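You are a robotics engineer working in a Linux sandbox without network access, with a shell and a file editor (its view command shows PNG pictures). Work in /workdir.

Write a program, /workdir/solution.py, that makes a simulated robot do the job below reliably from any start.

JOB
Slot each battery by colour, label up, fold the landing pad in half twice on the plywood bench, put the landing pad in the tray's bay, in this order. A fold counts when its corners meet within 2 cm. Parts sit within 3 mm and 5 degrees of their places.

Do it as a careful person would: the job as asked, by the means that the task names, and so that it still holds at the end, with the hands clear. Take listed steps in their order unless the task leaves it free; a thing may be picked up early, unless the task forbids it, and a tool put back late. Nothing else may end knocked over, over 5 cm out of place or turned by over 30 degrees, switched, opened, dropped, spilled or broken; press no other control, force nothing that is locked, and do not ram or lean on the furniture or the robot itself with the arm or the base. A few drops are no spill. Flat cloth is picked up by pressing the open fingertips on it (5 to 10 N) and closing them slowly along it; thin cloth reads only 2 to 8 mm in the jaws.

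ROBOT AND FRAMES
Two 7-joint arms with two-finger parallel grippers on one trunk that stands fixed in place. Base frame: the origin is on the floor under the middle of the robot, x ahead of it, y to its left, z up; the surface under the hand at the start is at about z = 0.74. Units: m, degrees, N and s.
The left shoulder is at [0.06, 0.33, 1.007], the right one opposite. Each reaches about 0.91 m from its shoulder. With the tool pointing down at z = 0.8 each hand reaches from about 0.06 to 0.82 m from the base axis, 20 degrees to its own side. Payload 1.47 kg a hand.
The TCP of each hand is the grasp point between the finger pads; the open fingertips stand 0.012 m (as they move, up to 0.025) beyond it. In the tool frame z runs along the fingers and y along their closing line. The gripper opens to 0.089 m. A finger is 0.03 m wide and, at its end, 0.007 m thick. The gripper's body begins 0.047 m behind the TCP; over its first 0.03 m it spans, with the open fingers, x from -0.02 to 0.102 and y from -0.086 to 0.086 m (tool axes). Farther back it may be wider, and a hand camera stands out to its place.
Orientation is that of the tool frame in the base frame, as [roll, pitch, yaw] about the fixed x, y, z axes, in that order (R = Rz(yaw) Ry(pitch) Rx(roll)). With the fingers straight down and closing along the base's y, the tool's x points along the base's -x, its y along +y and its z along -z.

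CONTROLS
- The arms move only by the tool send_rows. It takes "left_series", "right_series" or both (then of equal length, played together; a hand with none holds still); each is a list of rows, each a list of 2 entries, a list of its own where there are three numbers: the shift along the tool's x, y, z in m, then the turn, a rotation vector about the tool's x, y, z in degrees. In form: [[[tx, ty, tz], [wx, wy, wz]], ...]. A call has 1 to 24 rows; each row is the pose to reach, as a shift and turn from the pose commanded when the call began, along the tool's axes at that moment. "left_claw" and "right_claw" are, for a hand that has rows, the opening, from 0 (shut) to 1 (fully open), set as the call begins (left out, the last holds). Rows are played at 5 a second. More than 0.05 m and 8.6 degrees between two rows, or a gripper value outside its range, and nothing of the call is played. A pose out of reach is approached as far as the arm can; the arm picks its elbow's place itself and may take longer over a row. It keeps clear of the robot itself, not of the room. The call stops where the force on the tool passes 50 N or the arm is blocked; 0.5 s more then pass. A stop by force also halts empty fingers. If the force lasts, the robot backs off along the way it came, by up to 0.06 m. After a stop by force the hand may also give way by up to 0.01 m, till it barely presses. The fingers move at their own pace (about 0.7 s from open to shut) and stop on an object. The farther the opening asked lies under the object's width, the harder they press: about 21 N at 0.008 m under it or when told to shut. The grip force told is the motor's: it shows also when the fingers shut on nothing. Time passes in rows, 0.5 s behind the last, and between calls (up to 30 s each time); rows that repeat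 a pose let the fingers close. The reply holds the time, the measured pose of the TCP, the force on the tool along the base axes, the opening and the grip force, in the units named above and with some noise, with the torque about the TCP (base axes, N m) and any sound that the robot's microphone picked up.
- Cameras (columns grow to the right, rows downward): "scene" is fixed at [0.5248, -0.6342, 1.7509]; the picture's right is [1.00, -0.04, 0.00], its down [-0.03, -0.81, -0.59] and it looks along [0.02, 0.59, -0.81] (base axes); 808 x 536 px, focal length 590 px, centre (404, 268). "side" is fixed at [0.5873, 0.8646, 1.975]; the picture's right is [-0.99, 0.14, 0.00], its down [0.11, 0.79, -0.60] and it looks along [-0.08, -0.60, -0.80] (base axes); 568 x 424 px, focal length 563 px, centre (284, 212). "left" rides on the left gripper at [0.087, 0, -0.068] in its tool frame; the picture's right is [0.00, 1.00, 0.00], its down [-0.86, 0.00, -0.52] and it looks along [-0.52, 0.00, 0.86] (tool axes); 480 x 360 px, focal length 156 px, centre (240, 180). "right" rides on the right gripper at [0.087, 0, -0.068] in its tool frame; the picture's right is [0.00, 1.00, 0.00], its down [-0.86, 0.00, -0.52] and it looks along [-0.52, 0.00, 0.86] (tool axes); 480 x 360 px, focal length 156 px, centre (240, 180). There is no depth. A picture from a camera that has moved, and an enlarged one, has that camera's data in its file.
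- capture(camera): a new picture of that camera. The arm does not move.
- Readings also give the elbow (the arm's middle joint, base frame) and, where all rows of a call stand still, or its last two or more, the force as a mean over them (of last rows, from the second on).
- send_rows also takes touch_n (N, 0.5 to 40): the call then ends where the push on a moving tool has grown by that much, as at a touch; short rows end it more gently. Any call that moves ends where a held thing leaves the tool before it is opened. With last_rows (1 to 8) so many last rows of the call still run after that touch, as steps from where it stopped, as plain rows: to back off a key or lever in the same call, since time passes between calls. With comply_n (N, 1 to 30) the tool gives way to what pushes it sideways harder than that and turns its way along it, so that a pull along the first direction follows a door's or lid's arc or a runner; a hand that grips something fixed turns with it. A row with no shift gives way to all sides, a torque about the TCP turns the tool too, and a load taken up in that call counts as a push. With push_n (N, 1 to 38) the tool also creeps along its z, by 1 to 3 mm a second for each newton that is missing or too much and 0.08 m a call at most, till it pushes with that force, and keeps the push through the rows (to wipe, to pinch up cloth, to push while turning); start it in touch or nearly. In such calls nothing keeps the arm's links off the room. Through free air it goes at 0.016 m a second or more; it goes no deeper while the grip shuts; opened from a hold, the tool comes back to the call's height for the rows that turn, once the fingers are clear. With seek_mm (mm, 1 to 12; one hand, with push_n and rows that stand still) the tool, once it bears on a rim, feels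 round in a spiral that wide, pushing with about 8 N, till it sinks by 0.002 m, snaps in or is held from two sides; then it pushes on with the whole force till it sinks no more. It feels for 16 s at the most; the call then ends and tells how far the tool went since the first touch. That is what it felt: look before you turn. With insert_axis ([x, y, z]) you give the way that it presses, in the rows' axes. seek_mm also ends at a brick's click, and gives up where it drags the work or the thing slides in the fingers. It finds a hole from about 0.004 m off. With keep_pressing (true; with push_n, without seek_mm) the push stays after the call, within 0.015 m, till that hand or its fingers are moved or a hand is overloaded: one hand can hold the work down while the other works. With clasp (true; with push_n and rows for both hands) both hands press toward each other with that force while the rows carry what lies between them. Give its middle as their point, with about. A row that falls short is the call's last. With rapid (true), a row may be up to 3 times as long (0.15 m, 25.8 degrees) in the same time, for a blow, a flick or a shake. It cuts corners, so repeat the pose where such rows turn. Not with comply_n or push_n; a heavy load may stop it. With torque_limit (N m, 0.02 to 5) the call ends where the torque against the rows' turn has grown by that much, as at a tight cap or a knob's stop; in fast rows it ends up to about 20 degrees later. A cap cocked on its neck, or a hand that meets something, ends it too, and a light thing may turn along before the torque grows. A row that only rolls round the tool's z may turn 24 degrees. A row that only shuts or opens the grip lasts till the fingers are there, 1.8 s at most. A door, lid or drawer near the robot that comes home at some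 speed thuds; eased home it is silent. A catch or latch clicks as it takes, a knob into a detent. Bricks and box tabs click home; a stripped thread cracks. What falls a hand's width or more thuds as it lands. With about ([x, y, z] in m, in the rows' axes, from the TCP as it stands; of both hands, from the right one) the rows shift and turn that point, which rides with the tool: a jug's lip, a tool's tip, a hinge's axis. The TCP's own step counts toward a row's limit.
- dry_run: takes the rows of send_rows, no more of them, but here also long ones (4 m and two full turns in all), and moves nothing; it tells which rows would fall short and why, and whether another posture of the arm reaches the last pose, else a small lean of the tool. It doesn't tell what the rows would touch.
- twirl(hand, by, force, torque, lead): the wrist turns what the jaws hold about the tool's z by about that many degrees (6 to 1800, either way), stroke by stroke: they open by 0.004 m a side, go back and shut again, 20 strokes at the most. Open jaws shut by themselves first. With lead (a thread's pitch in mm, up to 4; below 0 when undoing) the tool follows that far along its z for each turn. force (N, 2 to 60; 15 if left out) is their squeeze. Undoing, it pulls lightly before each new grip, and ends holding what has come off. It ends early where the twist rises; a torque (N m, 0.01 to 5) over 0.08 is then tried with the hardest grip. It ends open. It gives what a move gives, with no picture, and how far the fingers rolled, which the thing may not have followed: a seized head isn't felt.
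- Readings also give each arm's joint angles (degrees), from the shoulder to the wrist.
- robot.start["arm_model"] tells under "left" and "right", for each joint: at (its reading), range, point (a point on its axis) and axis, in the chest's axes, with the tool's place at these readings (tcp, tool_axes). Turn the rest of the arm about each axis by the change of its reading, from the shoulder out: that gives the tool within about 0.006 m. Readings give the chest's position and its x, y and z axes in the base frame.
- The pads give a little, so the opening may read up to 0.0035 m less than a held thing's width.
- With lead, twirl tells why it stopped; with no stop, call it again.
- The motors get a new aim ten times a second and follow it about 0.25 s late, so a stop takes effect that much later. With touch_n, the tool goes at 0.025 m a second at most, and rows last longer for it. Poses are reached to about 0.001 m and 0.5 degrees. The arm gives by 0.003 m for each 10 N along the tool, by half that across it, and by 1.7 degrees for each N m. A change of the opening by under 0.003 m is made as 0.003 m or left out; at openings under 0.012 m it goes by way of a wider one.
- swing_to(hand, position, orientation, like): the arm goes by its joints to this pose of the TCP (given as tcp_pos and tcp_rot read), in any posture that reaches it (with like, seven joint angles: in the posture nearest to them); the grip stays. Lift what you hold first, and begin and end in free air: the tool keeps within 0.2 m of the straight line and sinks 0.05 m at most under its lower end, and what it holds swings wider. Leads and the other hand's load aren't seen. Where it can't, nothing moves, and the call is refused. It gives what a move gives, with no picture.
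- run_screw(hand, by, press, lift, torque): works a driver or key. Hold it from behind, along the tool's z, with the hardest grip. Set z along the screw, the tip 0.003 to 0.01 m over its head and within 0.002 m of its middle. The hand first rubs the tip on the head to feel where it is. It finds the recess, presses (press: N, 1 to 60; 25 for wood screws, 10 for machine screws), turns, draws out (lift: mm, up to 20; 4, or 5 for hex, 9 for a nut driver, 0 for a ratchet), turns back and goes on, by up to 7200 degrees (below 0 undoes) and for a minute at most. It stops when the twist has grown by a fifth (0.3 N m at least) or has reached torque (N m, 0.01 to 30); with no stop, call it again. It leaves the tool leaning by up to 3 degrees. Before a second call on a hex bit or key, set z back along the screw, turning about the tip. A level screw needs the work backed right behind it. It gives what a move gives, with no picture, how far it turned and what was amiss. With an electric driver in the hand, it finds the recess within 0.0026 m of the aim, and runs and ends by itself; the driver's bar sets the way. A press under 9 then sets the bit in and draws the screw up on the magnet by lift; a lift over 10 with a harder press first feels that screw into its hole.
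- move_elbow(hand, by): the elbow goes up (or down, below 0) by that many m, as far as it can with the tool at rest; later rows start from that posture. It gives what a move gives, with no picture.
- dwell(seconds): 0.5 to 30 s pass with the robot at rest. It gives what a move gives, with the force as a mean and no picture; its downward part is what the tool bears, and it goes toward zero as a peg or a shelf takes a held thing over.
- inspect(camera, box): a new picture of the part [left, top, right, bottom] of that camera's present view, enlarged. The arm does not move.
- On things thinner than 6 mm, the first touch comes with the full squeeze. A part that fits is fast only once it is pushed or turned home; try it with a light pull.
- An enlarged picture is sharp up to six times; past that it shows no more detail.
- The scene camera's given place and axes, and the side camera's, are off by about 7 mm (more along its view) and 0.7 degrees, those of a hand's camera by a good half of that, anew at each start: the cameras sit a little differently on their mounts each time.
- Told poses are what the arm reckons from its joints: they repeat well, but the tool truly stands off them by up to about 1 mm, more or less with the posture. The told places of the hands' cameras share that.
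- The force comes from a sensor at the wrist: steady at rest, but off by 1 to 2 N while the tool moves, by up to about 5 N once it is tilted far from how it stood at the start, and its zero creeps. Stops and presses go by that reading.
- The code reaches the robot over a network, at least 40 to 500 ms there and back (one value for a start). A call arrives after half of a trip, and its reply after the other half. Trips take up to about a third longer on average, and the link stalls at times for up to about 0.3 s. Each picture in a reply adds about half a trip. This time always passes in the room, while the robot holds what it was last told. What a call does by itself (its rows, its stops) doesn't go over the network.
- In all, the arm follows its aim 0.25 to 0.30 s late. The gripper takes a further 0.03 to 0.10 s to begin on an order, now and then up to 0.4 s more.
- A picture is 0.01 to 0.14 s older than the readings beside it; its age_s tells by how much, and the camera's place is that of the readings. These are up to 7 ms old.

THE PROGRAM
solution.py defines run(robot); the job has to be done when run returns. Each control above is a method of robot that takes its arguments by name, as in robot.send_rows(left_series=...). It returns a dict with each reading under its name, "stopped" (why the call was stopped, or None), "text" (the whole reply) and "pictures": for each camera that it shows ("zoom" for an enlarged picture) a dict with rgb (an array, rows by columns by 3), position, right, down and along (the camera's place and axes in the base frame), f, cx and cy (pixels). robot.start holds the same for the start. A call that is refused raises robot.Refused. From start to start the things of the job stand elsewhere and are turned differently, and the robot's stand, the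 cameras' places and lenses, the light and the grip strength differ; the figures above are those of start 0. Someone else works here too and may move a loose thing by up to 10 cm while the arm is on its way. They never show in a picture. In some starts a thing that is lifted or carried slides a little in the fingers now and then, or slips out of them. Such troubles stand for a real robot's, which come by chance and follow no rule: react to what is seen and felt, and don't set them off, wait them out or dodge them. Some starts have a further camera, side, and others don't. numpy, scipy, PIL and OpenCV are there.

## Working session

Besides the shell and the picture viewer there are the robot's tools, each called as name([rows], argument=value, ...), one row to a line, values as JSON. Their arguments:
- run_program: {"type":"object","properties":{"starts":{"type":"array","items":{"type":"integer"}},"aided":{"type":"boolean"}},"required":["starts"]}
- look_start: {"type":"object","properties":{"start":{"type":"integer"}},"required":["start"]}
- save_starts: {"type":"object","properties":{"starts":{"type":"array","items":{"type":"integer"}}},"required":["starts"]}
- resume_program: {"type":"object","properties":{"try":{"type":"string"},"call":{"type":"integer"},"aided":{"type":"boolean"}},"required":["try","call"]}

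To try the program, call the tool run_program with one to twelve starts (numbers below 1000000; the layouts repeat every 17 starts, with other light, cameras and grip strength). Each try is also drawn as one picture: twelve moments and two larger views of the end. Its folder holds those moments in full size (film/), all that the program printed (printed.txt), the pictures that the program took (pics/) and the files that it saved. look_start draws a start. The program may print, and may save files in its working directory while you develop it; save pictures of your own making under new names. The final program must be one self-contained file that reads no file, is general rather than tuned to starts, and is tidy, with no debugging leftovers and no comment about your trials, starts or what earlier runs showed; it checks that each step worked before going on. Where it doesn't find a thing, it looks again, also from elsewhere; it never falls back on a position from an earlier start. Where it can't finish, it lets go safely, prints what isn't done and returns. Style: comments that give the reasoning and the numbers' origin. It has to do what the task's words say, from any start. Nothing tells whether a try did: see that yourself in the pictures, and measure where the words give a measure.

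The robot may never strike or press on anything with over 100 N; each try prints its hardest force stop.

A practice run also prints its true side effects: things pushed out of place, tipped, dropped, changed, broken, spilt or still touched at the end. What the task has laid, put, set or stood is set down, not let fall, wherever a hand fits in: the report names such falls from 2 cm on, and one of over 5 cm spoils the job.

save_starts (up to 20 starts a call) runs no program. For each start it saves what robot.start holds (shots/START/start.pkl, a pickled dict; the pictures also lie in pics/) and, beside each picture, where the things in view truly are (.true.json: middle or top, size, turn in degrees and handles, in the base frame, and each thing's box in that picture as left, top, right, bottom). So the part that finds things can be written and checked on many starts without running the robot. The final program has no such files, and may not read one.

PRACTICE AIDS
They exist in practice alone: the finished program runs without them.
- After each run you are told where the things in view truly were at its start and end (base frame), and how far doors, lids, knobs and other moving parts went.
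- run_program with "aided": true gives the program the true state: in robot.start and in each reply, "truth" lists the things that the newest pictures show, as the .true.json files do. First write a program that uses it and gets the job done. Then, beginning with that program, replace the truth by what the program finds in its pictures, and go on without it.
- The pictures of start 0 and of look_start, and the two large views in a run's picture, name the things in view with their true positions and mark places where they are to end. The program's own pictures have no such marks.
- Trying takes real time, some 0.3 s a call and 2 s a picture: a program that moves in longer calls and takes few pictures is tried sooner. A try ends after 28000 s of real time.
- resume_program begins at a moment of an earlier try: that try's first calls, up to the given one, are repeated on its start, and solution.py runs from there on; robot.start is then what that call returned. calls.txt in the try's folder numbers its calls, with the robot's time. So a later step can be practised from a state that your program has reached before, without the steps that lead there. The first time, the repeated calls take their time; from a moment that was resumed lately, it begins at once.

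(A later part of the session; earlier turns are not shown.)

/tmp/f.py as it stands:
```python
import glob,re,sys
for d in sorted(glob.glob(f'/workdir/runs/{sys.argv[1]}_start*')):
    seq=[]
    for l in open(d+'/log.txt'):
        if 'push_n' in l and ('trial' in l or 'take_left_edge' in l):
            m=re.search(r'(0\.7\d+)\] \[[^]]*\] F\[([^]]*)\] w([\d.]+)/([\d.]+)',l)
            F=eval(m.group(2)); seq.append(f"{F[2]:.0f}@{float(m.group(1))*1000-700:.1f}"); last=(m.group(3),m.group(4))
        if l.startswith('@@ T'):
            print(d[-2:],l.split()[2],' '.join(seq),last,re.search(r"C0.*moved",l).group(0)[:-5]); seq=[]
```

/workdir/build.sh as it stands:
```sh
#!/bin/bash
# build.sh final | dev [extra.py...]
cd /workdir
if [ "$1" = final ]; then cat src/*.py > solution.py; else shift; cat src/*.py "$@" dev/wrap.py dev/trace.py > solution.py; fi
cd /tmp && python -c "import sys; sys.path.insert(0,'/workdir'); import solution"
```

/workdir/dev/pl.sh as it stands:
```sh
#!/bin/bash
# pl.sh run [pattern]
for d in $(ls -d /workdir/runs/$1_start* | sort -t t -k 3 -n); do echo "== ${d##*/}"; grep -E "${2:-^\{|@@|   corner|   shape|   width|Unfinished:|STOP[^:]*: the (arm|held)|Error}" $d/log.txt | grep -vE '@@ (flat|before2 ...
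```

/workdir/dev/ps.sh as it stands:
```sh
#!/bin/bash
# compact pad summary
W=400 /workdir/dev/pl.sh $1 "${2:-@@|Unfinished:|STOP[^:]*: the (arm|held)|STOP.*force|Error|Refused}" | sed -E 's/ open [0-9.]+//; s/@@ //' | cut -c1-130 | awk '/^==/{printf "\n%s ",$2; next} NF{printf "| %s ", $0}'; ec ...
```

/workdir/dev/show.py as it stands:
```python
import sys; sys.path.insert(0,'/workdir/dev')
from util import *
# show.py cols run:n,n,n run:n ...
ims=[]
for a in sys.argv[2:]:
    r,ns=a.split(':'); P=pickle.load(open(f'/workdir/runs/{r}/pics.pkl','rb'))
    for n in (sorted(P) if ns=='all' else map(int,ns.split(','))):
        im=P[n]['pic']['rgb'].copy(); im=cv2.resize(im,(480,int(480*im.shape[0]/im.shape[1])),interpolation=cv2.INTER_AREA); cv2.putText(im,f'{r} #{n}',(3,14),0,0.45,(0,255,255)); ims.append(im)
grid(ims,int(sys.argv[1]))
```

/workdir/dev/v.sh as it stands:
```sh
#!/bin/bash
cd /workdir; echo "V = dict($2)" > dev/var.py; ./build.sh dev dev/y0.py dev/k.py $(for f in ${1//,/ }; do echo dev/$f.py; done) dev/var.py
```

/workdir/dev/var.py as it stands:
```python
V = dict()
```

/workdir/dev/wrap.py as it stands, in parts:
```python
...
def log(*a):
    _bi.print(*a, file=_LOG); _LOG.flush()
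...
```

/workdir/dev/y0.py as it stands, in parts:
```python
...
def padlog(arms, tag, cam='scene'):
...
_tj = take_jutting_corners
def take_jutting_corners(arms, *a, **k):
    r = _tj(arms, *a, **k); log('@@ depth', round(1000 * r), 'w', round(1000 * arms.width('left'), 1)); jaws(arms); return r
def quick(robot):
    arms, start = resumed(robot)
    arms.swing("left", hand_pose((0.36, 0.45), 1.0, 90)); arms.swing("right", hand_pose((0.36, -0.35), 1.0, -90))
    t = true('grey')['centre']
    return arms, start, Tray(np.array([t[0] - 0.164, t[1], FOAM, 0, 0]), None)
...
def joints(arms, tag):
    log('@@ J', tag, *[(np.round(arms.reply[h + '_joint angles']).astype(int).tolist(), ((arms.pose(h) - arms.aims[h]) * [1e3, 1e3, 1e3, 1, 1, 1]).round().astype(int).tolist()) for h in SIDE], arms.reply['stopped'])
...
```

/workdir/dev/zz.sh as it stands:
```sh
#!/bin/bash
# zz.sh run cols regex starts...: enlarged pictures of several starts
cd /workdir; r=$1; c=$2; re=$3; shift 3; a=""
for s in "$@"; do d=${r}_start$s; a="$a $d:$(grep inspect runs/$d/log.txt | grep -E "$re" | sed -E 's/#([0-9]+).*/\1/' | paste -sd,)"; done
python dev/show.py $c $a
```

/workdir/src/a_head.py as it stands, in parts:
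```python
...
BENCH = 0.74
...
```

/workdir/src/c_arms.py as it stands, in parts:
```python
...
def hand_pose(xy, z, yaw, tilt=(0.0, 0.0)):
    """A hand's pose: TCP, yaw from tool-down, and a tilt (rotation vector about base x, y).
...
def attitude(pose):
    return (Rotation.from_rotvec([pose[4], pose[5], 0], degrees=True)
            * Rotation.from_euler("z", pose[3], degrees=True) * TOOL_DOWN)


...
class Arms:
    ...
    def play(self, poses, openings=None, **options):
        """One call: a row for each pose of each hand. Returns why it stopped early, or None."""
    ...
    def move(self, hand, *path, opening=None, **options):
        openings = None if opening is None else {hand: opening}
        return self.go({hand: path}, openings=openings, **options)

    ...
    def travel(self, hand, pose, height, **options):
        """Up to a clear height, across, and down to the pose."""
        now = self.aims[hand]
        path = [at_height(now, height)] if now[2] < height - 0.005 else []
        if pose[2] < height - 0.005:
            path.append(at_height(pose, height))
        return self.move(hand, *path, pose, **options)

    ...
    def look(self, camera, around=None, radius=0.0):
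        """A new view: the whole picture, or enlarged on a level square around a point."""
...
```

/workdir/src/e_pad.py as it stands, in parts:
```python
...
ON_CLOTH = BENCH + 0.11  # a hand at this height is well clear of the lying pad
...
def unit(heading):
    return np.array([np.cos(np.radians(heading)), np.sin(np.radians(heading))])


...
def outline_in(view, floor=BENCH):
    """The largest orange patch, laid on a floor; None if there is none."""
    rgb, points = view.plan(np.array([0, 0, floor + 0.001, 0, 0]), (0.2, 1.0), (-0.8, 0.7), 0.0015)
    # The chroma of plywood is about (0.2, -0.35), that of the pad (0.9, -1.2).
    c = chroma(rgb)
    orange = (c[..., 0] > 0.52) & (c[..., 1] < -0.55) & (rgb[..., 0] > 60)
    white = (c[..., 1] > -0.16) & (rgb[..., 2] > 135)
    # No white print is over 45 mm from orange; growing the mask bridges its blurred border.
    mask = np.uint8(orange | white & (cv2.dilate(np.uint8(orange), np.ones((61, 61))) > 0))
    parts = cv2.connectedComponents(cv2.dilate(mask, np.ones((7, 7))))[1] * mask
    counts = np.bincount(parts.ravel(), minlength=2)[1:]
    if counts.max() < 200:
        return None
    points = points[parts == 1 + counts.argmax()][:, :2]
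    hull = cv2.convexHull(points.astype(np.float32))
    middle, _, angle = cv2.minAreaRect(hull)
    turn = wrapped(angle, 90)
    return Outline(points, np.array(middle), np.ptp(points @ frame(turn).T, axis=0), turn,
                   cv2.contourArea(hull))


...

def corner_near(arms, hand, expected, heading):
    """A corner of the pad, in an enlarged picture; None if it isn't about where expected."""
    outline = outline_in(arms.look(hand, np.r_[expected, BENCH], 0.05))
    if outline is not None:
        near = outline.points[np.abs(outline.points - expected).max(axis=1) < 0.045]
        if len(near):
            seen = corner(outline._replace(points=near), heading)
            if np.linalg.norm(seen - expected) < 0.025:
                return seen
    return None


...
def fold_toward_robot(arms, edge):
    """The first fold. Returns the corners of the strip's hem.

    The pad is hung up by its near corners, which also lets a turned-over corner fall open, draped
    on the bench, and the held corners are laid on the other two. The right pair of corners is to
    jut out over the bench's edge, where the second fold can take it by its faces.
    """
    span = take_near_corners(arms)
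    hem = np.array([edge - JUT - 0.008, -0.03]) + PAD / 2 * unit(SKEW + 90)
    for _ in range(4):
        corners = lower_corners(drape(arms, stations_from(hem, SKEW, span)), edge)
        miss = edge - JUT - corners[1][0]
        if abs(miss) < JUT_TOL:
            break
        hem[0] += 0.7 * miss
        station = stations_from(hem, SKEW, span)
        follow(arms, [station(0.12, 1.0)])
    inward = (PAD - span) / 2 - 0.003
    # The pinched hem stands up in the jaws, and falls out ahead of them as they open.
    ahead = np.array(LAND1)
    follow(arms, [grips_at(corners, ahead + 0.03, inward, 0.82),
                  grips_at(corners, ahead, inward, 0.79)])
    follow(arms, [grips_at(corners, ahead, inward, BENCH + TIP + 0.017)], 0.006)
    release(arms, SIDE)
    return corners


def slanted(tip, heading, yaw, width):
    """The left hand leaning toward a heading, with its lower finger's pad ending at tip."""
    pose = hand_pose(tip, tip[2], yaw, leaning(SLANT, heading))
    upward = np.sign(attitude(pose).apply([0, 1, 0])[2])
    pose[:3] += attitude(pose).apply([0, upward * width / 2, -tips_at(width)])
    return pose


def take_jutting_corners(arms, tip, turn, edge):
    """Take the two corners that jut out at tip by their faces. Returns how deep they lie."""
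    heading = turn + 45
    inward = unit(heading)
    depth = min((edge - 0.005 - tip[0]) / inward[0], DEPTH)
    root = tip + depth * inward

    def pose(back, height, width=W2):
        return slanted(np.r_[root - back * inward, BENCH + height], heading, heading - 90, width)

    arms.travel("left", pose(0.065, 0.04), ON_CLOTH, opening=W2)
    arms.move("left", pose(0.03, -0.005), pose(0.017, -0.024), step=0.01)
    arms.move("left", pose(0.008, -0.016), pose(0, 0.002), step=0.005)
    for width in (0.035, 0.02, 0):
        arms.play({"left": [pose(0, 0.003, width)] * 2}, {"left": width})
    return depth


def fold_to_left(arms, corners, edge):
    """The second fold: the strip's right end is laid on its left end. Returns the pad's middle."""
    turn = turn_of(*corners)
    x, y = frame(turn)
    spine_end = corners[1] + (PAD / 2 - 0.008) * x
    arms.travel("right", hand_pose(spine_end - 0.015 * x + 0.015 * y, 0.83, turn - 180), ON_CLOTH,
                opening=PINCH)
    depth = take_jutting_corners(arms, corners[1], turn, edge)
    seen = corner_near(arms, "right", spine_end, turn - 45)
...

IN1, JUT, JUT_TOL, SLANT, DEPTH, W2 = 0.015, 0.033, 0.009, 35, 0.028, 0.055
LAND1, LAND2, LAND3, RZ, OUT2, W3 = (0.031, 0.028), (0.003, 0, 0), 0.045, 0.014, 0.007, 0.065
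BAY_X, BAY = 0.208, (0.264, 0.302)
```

View /tmp/a.png

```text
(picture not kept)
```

```bash
cd /workdir && sed -n '/@@ F1/,/@@ F2/p' runs/068_start23/log.txt | grep -v capture | cut -c1-230
```

```text
@@ F1 R [4, 5, 9] L [7, 0, 0] C2 [191, -39, 719] C3 [356, 249, 741]
#34 56.9  [fold_to_left<DEV] {'right_claw': 0.45} r: [0.3137, -0.0961, 0.8288] [-180.0, 0.2, -31.5] F[0.3, 0.1, -0.1] w0.0405/0.1  
#35 62.4  [take_jutting_corners<take_jutting_corners<fold_to_left] {'left_claw': 0.62} l: [0.2623, 0.0816, 0.8491] [-164.0, 8.9, -104.8] F[-0.1, 0.0, 0.0] w0.0551/0.1  
#36 67.7  [take_jutting_corners<take_jutting_corners<fold_to_left] {'left_claw': 0.62} l: [0.1589, -0.0418, 0.8132] [145.2, -0.1, 103.4] F[0.1, 0.0, 0.1] w0.0551/0.1  
#37 69.4  [take_jutting_corners<take_jutting_corners<fold_to_left<DEV] {} l: [0.1844, -0.0349, 0.78] [145.2, -0.1, 103.5] F[0.2, 0.0, 0.3] w0.0551/0.0  
#38 70.3  [take_jutting_corners<take_jutting_corners<fold_to_left<DEV] {} l: [0.1842, -0.0349, 0.7802] [145.2, -0.1, 103.4] F[0.1, -0.1, 0.3] w0.0551/0.1  
#39 71.6  [take_jutting_corners<take_jutting_corners<fold_to_left<DEV] {'left_claw': 0.39} l: [0.2132, -0.0272, 0.7724] [144.8, -0.1, 103.9] F[0.1, 0.0, 0.1] w0.0354/0.0  
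#40 72.7  [take_jutting_corners<take_jutting_corners<fold_to_left<DEV] {'left_claw': 0.22} l: [0.207, -0.0297, 0.7687] [144.8, 0.0, 103.9] F[0.0, 0.0, 0.0] w0.0201/0.1  
#41 73.9  [take_jutting_corners<take_jutting_corners<fold_to_left<DEV] {'left_claw': 0.0} l: [0.1991, -0.0314, 0.7627] [144.8, 0.0, 103.9] F[0.3, 0.0, 0.2] w0.0/20.8  
@@ depth 28 w 0.0
#43 inspect {'camera': 'left', 'box': [150, 137, 315, 261]} [look<jaws<take_jutting_corners<fold_to_left<DEV]
#45 inspect {'camera': 'right', 'box': [167, 88, 326, 208]} [look<corner_near<fold_to_left<DEV]
#46 76.1  [fold_to_left<DEV] {} r: [0.317, -0.103, 0.7993] [-180.0, 0.2, -31.4] F[0.4, 0.6, 0.0] w0.0405/0.1  
#47 77.2  [pinch<pinch<fold_to_left<DEV] {'right_claw': 0.45} r: [0.317, -0.1034, 0.7678] [-180.0, 0.2, -31.4] F[0.1, 0.3, -0.4] w0.0405/0.1  
#48 78.6  [press<pinch<pinch<fold_to_left<DEV] {'push_n': 7, 'right_claw': 0.45} r: [0.3189, -0.1014, 0.7647] [-179.4, 0.1, -31.3] F[-0.3, 1.3, 6.9] w0.0408/1.0  
#49 79.5  [press<pinch<pinch<fold_to_left<DEV] {'push_n': 7, 'right_claw': 0.35} r: [0.321, -0.0987, 0.7654] [-179.7, 0.1, -31.3] F[0.5, 0.6, 6.0] w0.0316/0.7  
#50 80.4  [press<pinch<pinch<fold_to_left<DEV] {'push_n': 7, 'right_claw': 0.25} r: [0.3231, -0.095, 0.7654] [-179.9, -0.1, -31.3] F[0.2, 0.4, 5.5] w0.0221/0.4  
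#51 81.8  [press<pinch<pinch<fold_to_left<DEV] {'push_n': 7, 'right_claw': 0.16} r: [0.3257, -0.091, 0.7659] [-179.7, -0.1, -31.4] F[0.4, 0.5, 8.2] w0.0139/0.5  
#52 83.2  [press<pinch<pinch<fold_to_left<DEV] {'push_n': 7, 'right_claw': 0.0} r: [0.3284, -0.0862, 0.7663] [179.8, -0.1, -31.4] F[-0.2, -0.9, 7.3] w0.0054/5.7  
@@ w 5.4
#53 87.8  [follow<fold_to_left<DEV] {} l: [0.3606, 0.2292, 0.7914] [-145.0, 0.0, -166.1] F[0.3, -0.2, 0.3] w0.0/21.3 r: [0.4575, 0.1268, 0.7958] [179.8, 0.0, -31.4] F[-0.3, 0.5, -0.5] w0.0044/3.7  
#54 89.1  [follow<fold_to_left<DEV] {} l: [0.3604, 0.2291, 0.7758] [-145.1, 0.1, -166.1] F[0.4, -0.3, 0.3] w0.0/21.0 r: [0.4575, 0.1267, 0.7841] [179.9, 0.0, -31.4] F[0.0, 0.1, 0.0] w0.0044/3.3  
#55 90.8  [release<fold_to_left<DEV] {'right_claw': 0.39} r: [0.4575, 0.1269, 0.7841] [179.9, 0.0, -31.4] F[0.0, 0.2, 0.1] w0.0343/0.1  
#56 92.3  [release<fold_to_left<DEV] {} r: [0.4575, 0.1273, 0.8477] [179.9, 0.0, -31.4] F[0.2, -0.1, -0.2] w0.0343/0.2  
#57 93.7  [fold_to_left<DEV] {'left_claw': 0.22} l: [0.3624, 0.2223, 0.7798] [-145.1, 0.1, -166.2] F[0.1, -0.1, 0.2] w0.0201/0.1  
#58 96.6  [fold_to_left<DEV] {} l: [0.3497, 0.2713, 0.8458] [-145.1, 0.1, -166.1] F[0.4, -0.3, 0.1] w0.0201/0.1  
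@@ F2 R [-2, 7, -1] L [1, 2, 0] C2 [354, 71, 750] C3 [358, 246, 741]
```

```bash
cd /workdir && cat > dev/c1.py <<'E'
def DEV(robot):
    globals().update(V)
    arms, start, tray = quick(robot)
    arms.travel('left', hand_pose((0.3, -0.03), 0.88, -75), 0.9)
    for sl, w, heading in ((35, 0.055, 15), (35, 0.04, 15), (25, 0.055, 15), (45, 0.04, 15), (35, 0.04, 30), (35, 0.04, 0), (15, 0.06, 15)):
        globals()['SLANT'] = sl
        P = lambda x, z: slanted(np.r_[x, -0.03, BENCH + z], heading, heading - 90, w)
        arms.move('left', P(0.2, 0.05), opening=w)
        joints(arms, f'{sl} {w} {heading}')
        for x in (0.18, 0.195, 0.21, 0.24):
            now = arms.aims['left']; back = attitude(now).inv()
            ps = [P(x, z) for z in np.arange(0.02, -0.041, -0.005)]
            r = robot.dry_run(left_series=[[back.apply(p[:3] - now[:3]).tolist(), (back * attitude(p)).as_rotvec(degrees=True).tolist()] for p in ps])
            log('@@ DRY', x, r['text'].replace('\n', ' ')[:420])
E
dev/v.sh c1 ""
```

```text
(no output)
```

run_program(starts=[23], aided=true)

```text
start 23: the program ran to its end; ended at 29 s after 40 calls; force stops 0; side effects: none; picture: runs/069_start23/film.png
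truly, at the start (base frame, m): green flight pack middle [0.635, -0.203, 0.756], turned -100.0 degrees; pink flight pack middle [0.571, -0.061, 0.756], turned -113.0 degrees; white flight pack middle [0.563, -0.204, 0.756], turned -72.0 degrees; blue flight pack middle [0.666, -0.069, 0.756], turned -88.0 degrees; landing pad middle [0.719, 0.181, 0.741], its own corners [[0.604, 0.38, 0.741], [0.525, 0.063, 0.741], [0.847, -0.012, 0.741], [0.782, 0.19, 0.741]], 89% lying open; plywood bench top [0.625, -0.325, 0.74], turned -90.0 degrees; tray's bay top [0.714, -0.45, 0.744], turned -90.0 degrees; grey field tray middle [0.67, -0.45, 0.758], turned -90.0 degrees
truly, at the end (base frame, m): green flight pack middle [0.635, -0.203, 0.756], turned -100.0 degrees; pink flight pack middle [0.571, -0.061, 0.756], turned -113.0 degrees; white flight pack middle [0.563, -0.204, 0.756], turned -72.0 degrees; blue flight pack middle [0.666, -0.069, 0.756], turned -88.0 degrees; landing pad middle [0.719, 0.181, 0.741], its own corners [[0.604, 0.38, 0.741], [0.525, 0.063, 0.741], [0.847, -0.012, 0.741], [0.782, 0.19, 0.741]], 89% lying open; plywood bench top [0.625, -0.325, 0.74], turned -90.0 degrees; tray's bay top [0.714, -0.45, 0.744], turned -90.0 degrees; grey field tray middle [0.67, -0.45, 0.758], turned -90.0 degrees
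```

```bash
cd /workdir && grep -E '@@|Error' runs/069_start23/log.txt | cut -c1-440 | awk 'NR<=5{print; next} {print substr($0,1,200)}'
```

```text
@@ J 35 0.055 15 ([157, 14, -74, 143, -32, 42, -147], [-1, 0, 0, 0, 0, 0]) ([-2, -35, -1, 143, -1, 72, -93], [0, 0, 0, 0, 0, 0]) None
@@ DRY 0.18 left hand would fall short: row 5, 6, 7, 8, 9, 10, 11, 12, 13 (row 5: the arm would meet the robot's body; short by 0.004 m and 0.0 degrees; no clear posture reaches the last pose from here)
@@ DRY 0.195 left hand would fall short: row 9, 10, 11, 12, 13 (row 9: the arm would meet the robot's body; short by 0.003 m and 0.0 degrees; no clear posture reaches the last pose from here)
@@ DRY 0.21 left hand would fall short: row 11, 12, 13 (row 11: the arm would meet the robot's body; short by 0.007 m and 0.0 degrees; no clear posture reaches the last pose from here; it does with the tool turned by [-8.0, 29.0, 0.0] degrees about the base axes)
@@ DRY 0.24 left hand would fall short: row 12, 13 (row 12: the arm would meet the robot's body; short by 0.007 m and 0.0 degrees; no clear posture reaches the last pose from here; it does with the tool turned by [-4.0, 14.0, 0.0] degrees about the base axes)
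@@ J 35 0.04 15 ([155, 14, -72, 143, -32, 43, -146], [0, 0, 0, 0, 0, 0]) ([-2, -35, -1, 143, -1, 72, -93], [0, 0, 0, 0, 0, 0]) None
@@ DRY 0.18 left hand would fall short: row 5, 6, 7, 8, 9, 10, 11, 12, 13 (row 5: the arm would meet the robot's body; short by 0.004 m and 0.0 degrees; no clear posture reaches the last pose from her
@@ DRY 0.195 left hand would fall short: row 9, 10, 11, 12, 13 (row 9: the arm would meet the robot's body; short by 0.003 m and 0.0 degrees; no clear posture reaches the last pose from here)
@@ DRY 0.21 left hand would fall short: row 11, 12, 13 (row 11: the arm would meet the robot's body; short by 0.007 m and 0.0 degrees; no clear posture reaches the last pose from here; it does with th
@@ DRY 0.24 left hand would fall short: row 11, 12, 13 (row 11: the arm would meet the robot's body; short by 0.006 m and 0.0 degrees; no clear posture reaches the last pose from here; it does with th
@@ J 25 0.055 15 ([148, 4, -71, 144, -34, 41, -151], [0, 0, 1, 0, 0, 0]) ([-2, -35, -1, 143, -1, 72, -93], [0, 0, 0, 0, 0, 0]) None
@@ DRY 0.18 left hand would fall short: row 6, 7, 8, 9, 10, 11, 12, 13 (row 6: the arm would meet the robot's body; short by 0.006 m and 0.0 degrees; no clear posture reaches the last pose from here)
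@@ DRY 0.195 left hand would fall short: row 12, 13 (row 12: the arm would meet the robot's body; short by 0.007 m and 0.0 degrees; no clear posture reaches the last pose from here; it does with the t
@@ DRY 0.21 left hand would fall short: row 13 (row 13: the arm would meet the robot's body; short by 0.007 m and 0.0 degrees; no clear posture reaches the last pose from here; it does with the tool t
@@ DRY 0.24 every row is in reach
@@ J 45 0.04 15 ([154, 21, -64, 140, -34, 48, -140], [-1, 0, 0, 0, 0, 0]) ([-2, -35, -1, 143, -1, 72, -93], [0, 0, 0, 0, 0, 0]) None
@@ DRY 0.18 left hand would fall short: row 5, 6, 7, 8, 9, 10, 11, 12, 13 (row 5: the arm would meet the robot's body; short by 0.007 m and 0.0 degrees; no clear posture reaches the last pose from her
@@ DRY 0.195 left hand would fall short: row 8, 9, 10, 11, 12, 13 (row 8: the arm would meet the robot's body; short by 0.007 m and 0.0 degrees; no clear posture reaches the last pose from here)
@@ DRY 0.21 left hand would fall short: row 8, 9, 10, 11, 12, 13 (row 8: the arm would meet the robot's body; short by 0.005 m and 0.0 degrees; no clear posture reaches the last pose from here)
@@ DRY 0.24 left hand would fall short: row 8, 9, 10, 11, 12, 13 (row 8: the arm would meet the robot's body; short by 0.005 m and 0.0 degrees; no clear posture reaches the last pose from here; it doe
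@@ J 35 0.04 30 ([144, 18, -61, 136, -20, 51, -142], [-1, 0, 1, 0, 0, 0]) ([-2, -35, -1, 143, -1, 72, -93], [0, 0, 0, 0, 0, 0]) None
@@ DRY 0.18 left hand would fall short: row 5, 6, 7, 8, 9, 10, 11, 12, 13 (row 5: the arm would meet the robot's body; short by 0.004 m and 0.0 degrees; no clear posture reaches the last pose from her
@@ DRY 0.195 left hand would fall short: row 10, 11, 12, 13 (row 10: the arm would meet the robot's body; short by 0.006 m and 0.0 degrees; no clear posture reaches the last pose from here)
@@ DRY 0.21 left hand would fall short: row 11, 12, 13 (row 11: the arm would meet the robot's body; short by 0.006 m and 0.0 degrees; no clear posture reaches the last pose from here; it does with th
@@ DRY 0.24 every row is in reach
@@ J 35 0.04 0 ([150, 1, -68, 148, -56, 42, -142], [-1, 0, 0, 0, 0, 0]) ([-2, -35, -1, 143, -1, 72, -93], [0, 0, 0, 0, 0, 0]) None
@@ DRY 0.18 left hand would fall short: row 5, 6, 7, 8, 9, 10, 11, 12, 13 (row 5: the arm would meet the robot's body; short by 0.003 m and 0.0 degrees; no clear posture reaches the last pose from her
@@ DRY 0.195 left hand would fall short: row 10, 11, 12, 13 (row 10: the arm would meet the robot's body; short by 0.007 m and 0.0 degrees; no clear posture reaches the last pose from here)
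@@ DRY 0.21 left hand would fall short: row 11, 12, 13 (row 11: the arm would meet the robot's body; short by 0.007 m and 0.0 degrees; no clear posture reaches the last pose from here; it does with th
@@ DRY 0.24 left hand would fall short: row 11, 12, 13 (row 11: the arm would meet the robot's body; short by 0.006 m and 0.0 degrees; no clear posture reaches the last pose from here; it does with th
@@ J 15 0.06 15 ([144, 0, -73, 145, -26, 36, -163], [0, 0, 1, 0, 0, 0]) ([-2, -35, -1, 143, -1, 72, -93], [0, 0, 0, 0, 0, 0]) None
@@ DRY 0.18 left hand would fall short: row 7, 8, 9, 10, 11, 12, 13 (row 7: the arm would meet the robot's body; short by 0.007 m and 0.0 degrees; no clear posture reaches the last pose from here)
@@ DRY 0.195 left hand would fall short: row 13 (row 13: the arm would meet the robot's body; short by 0.004 m and 0.0 degrees; no clear posture reaches the last pose from here; it does with the tool 
@@ DRY 0.21 every row is in reach
@@ DRY 0.24 every row is in reach
```

```bash
cd /workdir && python - <<'E'
s=open('src/e_pad.py').read()
a=s.index('def take_jutting_corners('); b=s.index('def fold_to_left(')
new='''def take_jutting_corners(arms, tip, turn, edge):
    """Take the two corners that jut out at tip by their faces. Returns how deep they lie."""
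    heading = turn + 45
    inward = unit(heading)

    def pose(back, height, width=W2):
        root = tip + (edge - tip[0]) / inward[0] * inward
        return slanted(np.r_[root - back * inward, BENCH + height], heading, heading - 90, width)

    arms.travel("left", pose(0.045, 0.03), ON_CLOTH, opening=W2)
    seen = corner_near(arms, "left", tip, heading + 180, BENCH - 0.004)
    tip = tip if seen is None else seen
    jut = (edge - tip[0]) / inward[0]
    arms.move("left", pose(jut + 0.008, 0.004), pose(jut - 0.008, -0.023), step=0.01)
    arms.move("left", pose(0.011, -0.007), pose(0.002, 0.003), step=0.005)
    for width in (0.04, 0.02, 0):
        arms.play({"left": [pose(0.002, 0.003, width)] * 2}, {"left": width})
    return jut - 0.003


'''
s=s[:a]+new+s[b:]
s=s.replace('''def corner_near(arms, hand, expected, heading):''','''def corner_near(arms, hand, expected, heading, floor=BENCH):''').replace("outline_in(arms.look(hand, np.r_[expected, BENCH], 0.05))","outline_in(arms.look(hand, np.r_[expected, floor], 0.05), floor)")
s=s.replace("(0.2, 1.0), (-0.8, 0.7), 0.0015)","(0.17, 1.0), (-0.8, 0.7), 0.0015)")
s=s.replace("0.015, 0.033, 0.009, 35, 0.028, 0.055","0.015, 0.024, 0.005, 30, 0.028, 0.065").replace("(0.031, 0.028), (0.003, 0, 0)","(0.024, 0.022), (0.003, 0, 0)")
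s=s.replace("hem = np.array([edge - JUT - 0.008, -0.03])","hem = np.array([edge - JUT - 0.005, -0.03])")
open('src/e_pad.py','w').write(s)
s=open('dev/y0.py').read()
s=s.replace("    r = _tj(arms, *a, **k);","    r = _tj(arms, *a, **k); padlog(arms, 'T', 'left');")
open('dev/y0.py','w').write(s)
E
dev/v.sh z2 ""
```

```text
(no output)
```

run_program(starts=[18,22,23,27], aided=true)

```text
start 18: the program ran to its end; ended at 100 s after 67 calls; force stops 0; side effects: none; picture: runs/070_start18/film.png
truly, at the start (base frame, m): green flight pack middle [0.621, -0.187, 0.756], turned -103.0 degrees; pink flight pack middle [0.532, -0.118, 0.756], turned -58.0 degrees; white flight pack middle [0.527, -0.215, 0.756], turned -88.0 degrees; blue flight pack middle [0.633, -0.062, 0.756], turned -109.0 degrees; landing pad middle [0.607, 0.151, 0.741], its own corners [[0.469, 0.335, 0.741], [0.428, 0.01, 0.741], [0.757, -0.026, 0.741], [0.668, 0.167, 0.741]], 88% lying open; plywood bench top [0.625, -0.325, 0.74], turned -90.0 degrees; tray's bay top [0.714, -0.45, 0.744], turned -90.0 degrees; grey field tray middle [0.67, -0.45, 0.758], turned -90.0 degrees
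truly, at the end (base frame, m): green flight pack middle [0.621, -0.187, 0.756], turned -103.0 degrees; pink flight pack middle [0.532, -0.118, 0.756], turned -58.0 degrees; white flight pack middle [0.527, -0.215, 0.756], turned -88.0 degrees; blue flight pack middle [0.633, -0.062, 0.756], turned -109.0 degrees; landing pad middle [0.384, 0.145, 0.744], its own corners [[0.354, 0.243, 0.741], [0.367, 0.252, 0.759], [0.365, 0.247, 0.761], [0.359, 0.236, 0.741]], 29% lying open; plywood bench top [0.625, -0.325, 0.74], turned -90.0 degrees; tray's bay top [0.714, -0.45, 0.744], turned -90.0 degrees; grey field tray middle [0.67, -0.45, 0.758], turned -90.0 degrees; white lead middle [0.6, 0.535, 0.742]; white plug middle [0.698, 0.495, 0.746], turned -90.0 degrees

start 22: the program ran to its end; ended at 124 s after 67 calls; force stops 0; side effects: none; picture: runs/070_start22/film.png
truly, at the start (base frame, m): green flight pack middle [0.632, -0.166, 0.756], turned -82.0 degrees; pink flight pack middle [0.542, -0.04, 0.756], turned -106.0 degrees; white flight pack middle [0.557, -0.144, 0.756], turned -87.0 degrees; blue flight pack middle [0.64, -0.029, 0.756], turned -72.0 degrees; landing pad middle [0.617, 0.171, 0.741], its own corners [[0.452, 0.332, 0.741], [0.462, 0.005, 0.741], [0.792, 0.02, 0.741], [0.674, 0.196, 0.741]], 89% lying open; plywood bench top [0.625, -0.275, 0.74], turned -90.0 degrees; tray's bay top [0.714, -0.4, 0.744], turned -90.0 degrees; grey field tray middle [0.67, -0.4, 0.758], turned -90.0 degrees
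truly, at the end (base frame, m): green flight pack middle [0.632, -0.166, 0.756], turned -82.0 degrees; pink flight pack middle [0.542, -0.04, 0.756], turned -106.0 degrees; white flight pack middle [0.557, -0.144, 0.756], turned -87.0 degrees; blue flight pack middle [0.64, -0.029, 0.756], turned -72.0 degrees; landing pad middle [0.387, 0.142, 0.743], its own corners [[0.363, 0.252, 0.741], [0.38, 0.25, 0.757], [0.376, 0.248, 0.754], [0.364, 0.242, 0.741]], 28% lying open; plywood bench top [0.625, -0.275, 0.74], turned -90.0 degrees; tray's bay top [0.714, -0.4, 0.744], turned -90.0 degrees; grey field tray middle [0.67, -0.4, 0.758], turned -90.0 degrees; white lead middle [0.6, 0.585, 0.742]

start 23: the program ran to its end; ended at 115 s after 69 calls; force stops 0; side effects: none; picture: runs/070_start23/film.png
truly, at the start (base frame, m): green flight pack middle [0.635, -0.203, 0.756], turned -100.0 degrees; pink flight pack middle [0.571, -0.061, 0.756], turned -113.0 degrees; white flight pack middle [0.563, -0.204, 0.756], turned -72.0 degrees; blue flight pack middle [0.666, -0.069, 0.756], turned -88.0 degrees; landing pad middle [0.719, 0.181, 0.741], its own corners [[0.604, 0.38, 0.741], [0.525, 0.063, 0.741], [0.847, -0.012, 0.741], [0.782, 0.19, 0.741]], 89% lying open; plywood bench top [0.625, -0.325, 0.74], turned -90.0 degrees; tray's bay top [0.714, -0.45, 0.744], turned -90.0 degrees; grey field tray middle [0.67, -0.45, 0.758], turned -90.0 degrees
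truly, at the end (base frame, m): green flight pack middle [0.635, -0.203, 0.756], turned -100.0 degrees; pink flight pack middle [0.571, -0.061, 0.756], turned -113.0 degrees; white flight pack middle [0.563, -0.204, 0.756], turned -72.0 degrees; blue flight pack middle [0.666, -0.069, 0.756], turned -88.0 degrees; landing pad middle [0.384, 0.142, 0.744], its own corners [[0.365, 0.253, 0.744], [0.376, 0.251, 0.76], [0.372, 0.24, 0.762], [0.363, 0.243, 0.741]], 27% lying open; plywood bench top [0.625, -0.325, 0.74], turned -90.0 degrees; tray's bay top [0.714, -0.45, 0.744], turned -90.0 degrees; grey field tray middle [0.67, -0.45, 0.758], turned -90.0 degrees; white lead middle [0.6, 0.535, 0.742]; white plug middle [0.698, 0.495, 0.746], turned -90.0 degrees

start 27: the program ran to its end; ended at 109 s after 67 calls; force stops 0; side effects: none; picture: runs/070_start27/film.png
truly, at the start (base frame, m): green flight pack middle [0.656, -0.137, 0.756], turned -112.0 degrees; pink flight pack middle [0.53, -0.078, 0.756], turned -102.0 degrees; white flight pack middle [0.553, -0.178, 0.756], turned -111.0 degrees; blue flight pack middle [0.66, -0.048, 0.756], turned -76.0 degrees; landing pad middle [0.682, 0.2, 0.741], its own corners [[0.487, 0.322, 0.741], [0.566, 0.004, 0.741], [0.885, 0.089, 0.741], [0.733, 0.237, 0.741]], 89% lying open; plywood bench top [0.625, -0.275, 0.74], turned -90.0 degrees; tray's bay top [0.714, -0.4, 0.744], turned -90.0 degrees; grey field tray middle [0.67, -0.4, 0.758], turned -90.0 degrees
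truly, at the end (base frame, m): green flight pack middle [0.656, -0.137, 0.756], turned -112.0 degrees; pink flight pack middle [0.53, -0.078, 0.756], turned -102.0 degrees; white flight pack middle [0.553, -0.178, 0.756], turned -111.0 degrees; blue flight pack middle [0.66, -0.048, 0.756], turned -76.0 degrees; landing pad middle [0.382, 0.13, 0.745], its own corners [[0.354, 0.251, 0.741], [0.398, 0.2, 0.756], [0.356, 0.093, 0.745], [0.362, 0.243, 0.741]], 27% lying open; plywood bench top [0.625, -0.275, 0.74], turned -90.0 degrees; tray's bay top [0.714, -0.4, 0.744], turned -90.0 degrees; grey field tray middle [0.67, -0.4, 0.758], turned -90.0 degrees
```

```bash
cd /workdir && dev/ps.sh 070; dev/zz.sh 070 3 'side_view|jaws|take_jutting' 18 22 23 27
```

```text
070_start18 | edge 221.5 | w 3.6 5.2 | hem -30.0 x 198 err [1,-2] [-1,4] z -2 | F1 R [9,7,8] L [1,3,0] C2 [191,-43,728] C3 [363,243,741] | T R [-5,-5,13] L [0,2,0] C2 [220,-39,743] C3 [359,238,741] | depth 21 w 3.2 | w 4.0 | F2 C0 [-8,4,0] C1 [-1,18,18] C2 [0,13,20] MAX 25 xy 18 C3 [359,236,741] top 0.761 
070_start22 | edge 218.5 | w 2.9 2.4 | hem -30.8 x 193 err [-1,-1] [-2,7] z -7 | F1 R [3,2,5] L [0,1,0] C2 [192,-40,726] C3 [362,247,741] | T R [-1,-1,2] L [0,1,0] C2 [209,-37,754] C3 [362,246,741] | depth 28 w 8.0 | w 4.5 | F2 C0 [-6,8,0] C1 [10,15,16] C2 [7,11,13] MAX 24 xy 18 C3 [364,242,741] top 0.762 
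070_start23 | edge 220.5 | w 2.0 4.8 | hem -30.8 x 194 err [1,-2] [-3,5] z -3 | F1 R [10,2,8] L [2,1,10] C2 [193,-39,727] C3 [362,247,741] | T R [-2,-9,12] L [-1,0,6] C2 [214,-35,745] C3 [361,245,741] | depth 28 w 10.5 | w 4.8 | F2 C0 [-3,10,3] C1 [7,13,19] C2 [9,2,21] MAX 24 xy 15 C3 [363,243,741] top 0.765 
070_start27 | edge 219.5 | w 3.1 2.4 | hem -30.8 x 194 err [-1,-4] [-3,3] z -4 | F1 R [2,0,4] L [1,-2,3] C2 [192,-40,731] C3 [364,247,741] | T R [-5,7,7] L [-12,-3,0] C2 [210,-44,723] C3 [362,244,741] | depth 38 w 2.0 | w 3.7 | F2 R [-17,114,11] L [-11,3,0] C2 [356,93,745] C3 [362,243,741] 
```

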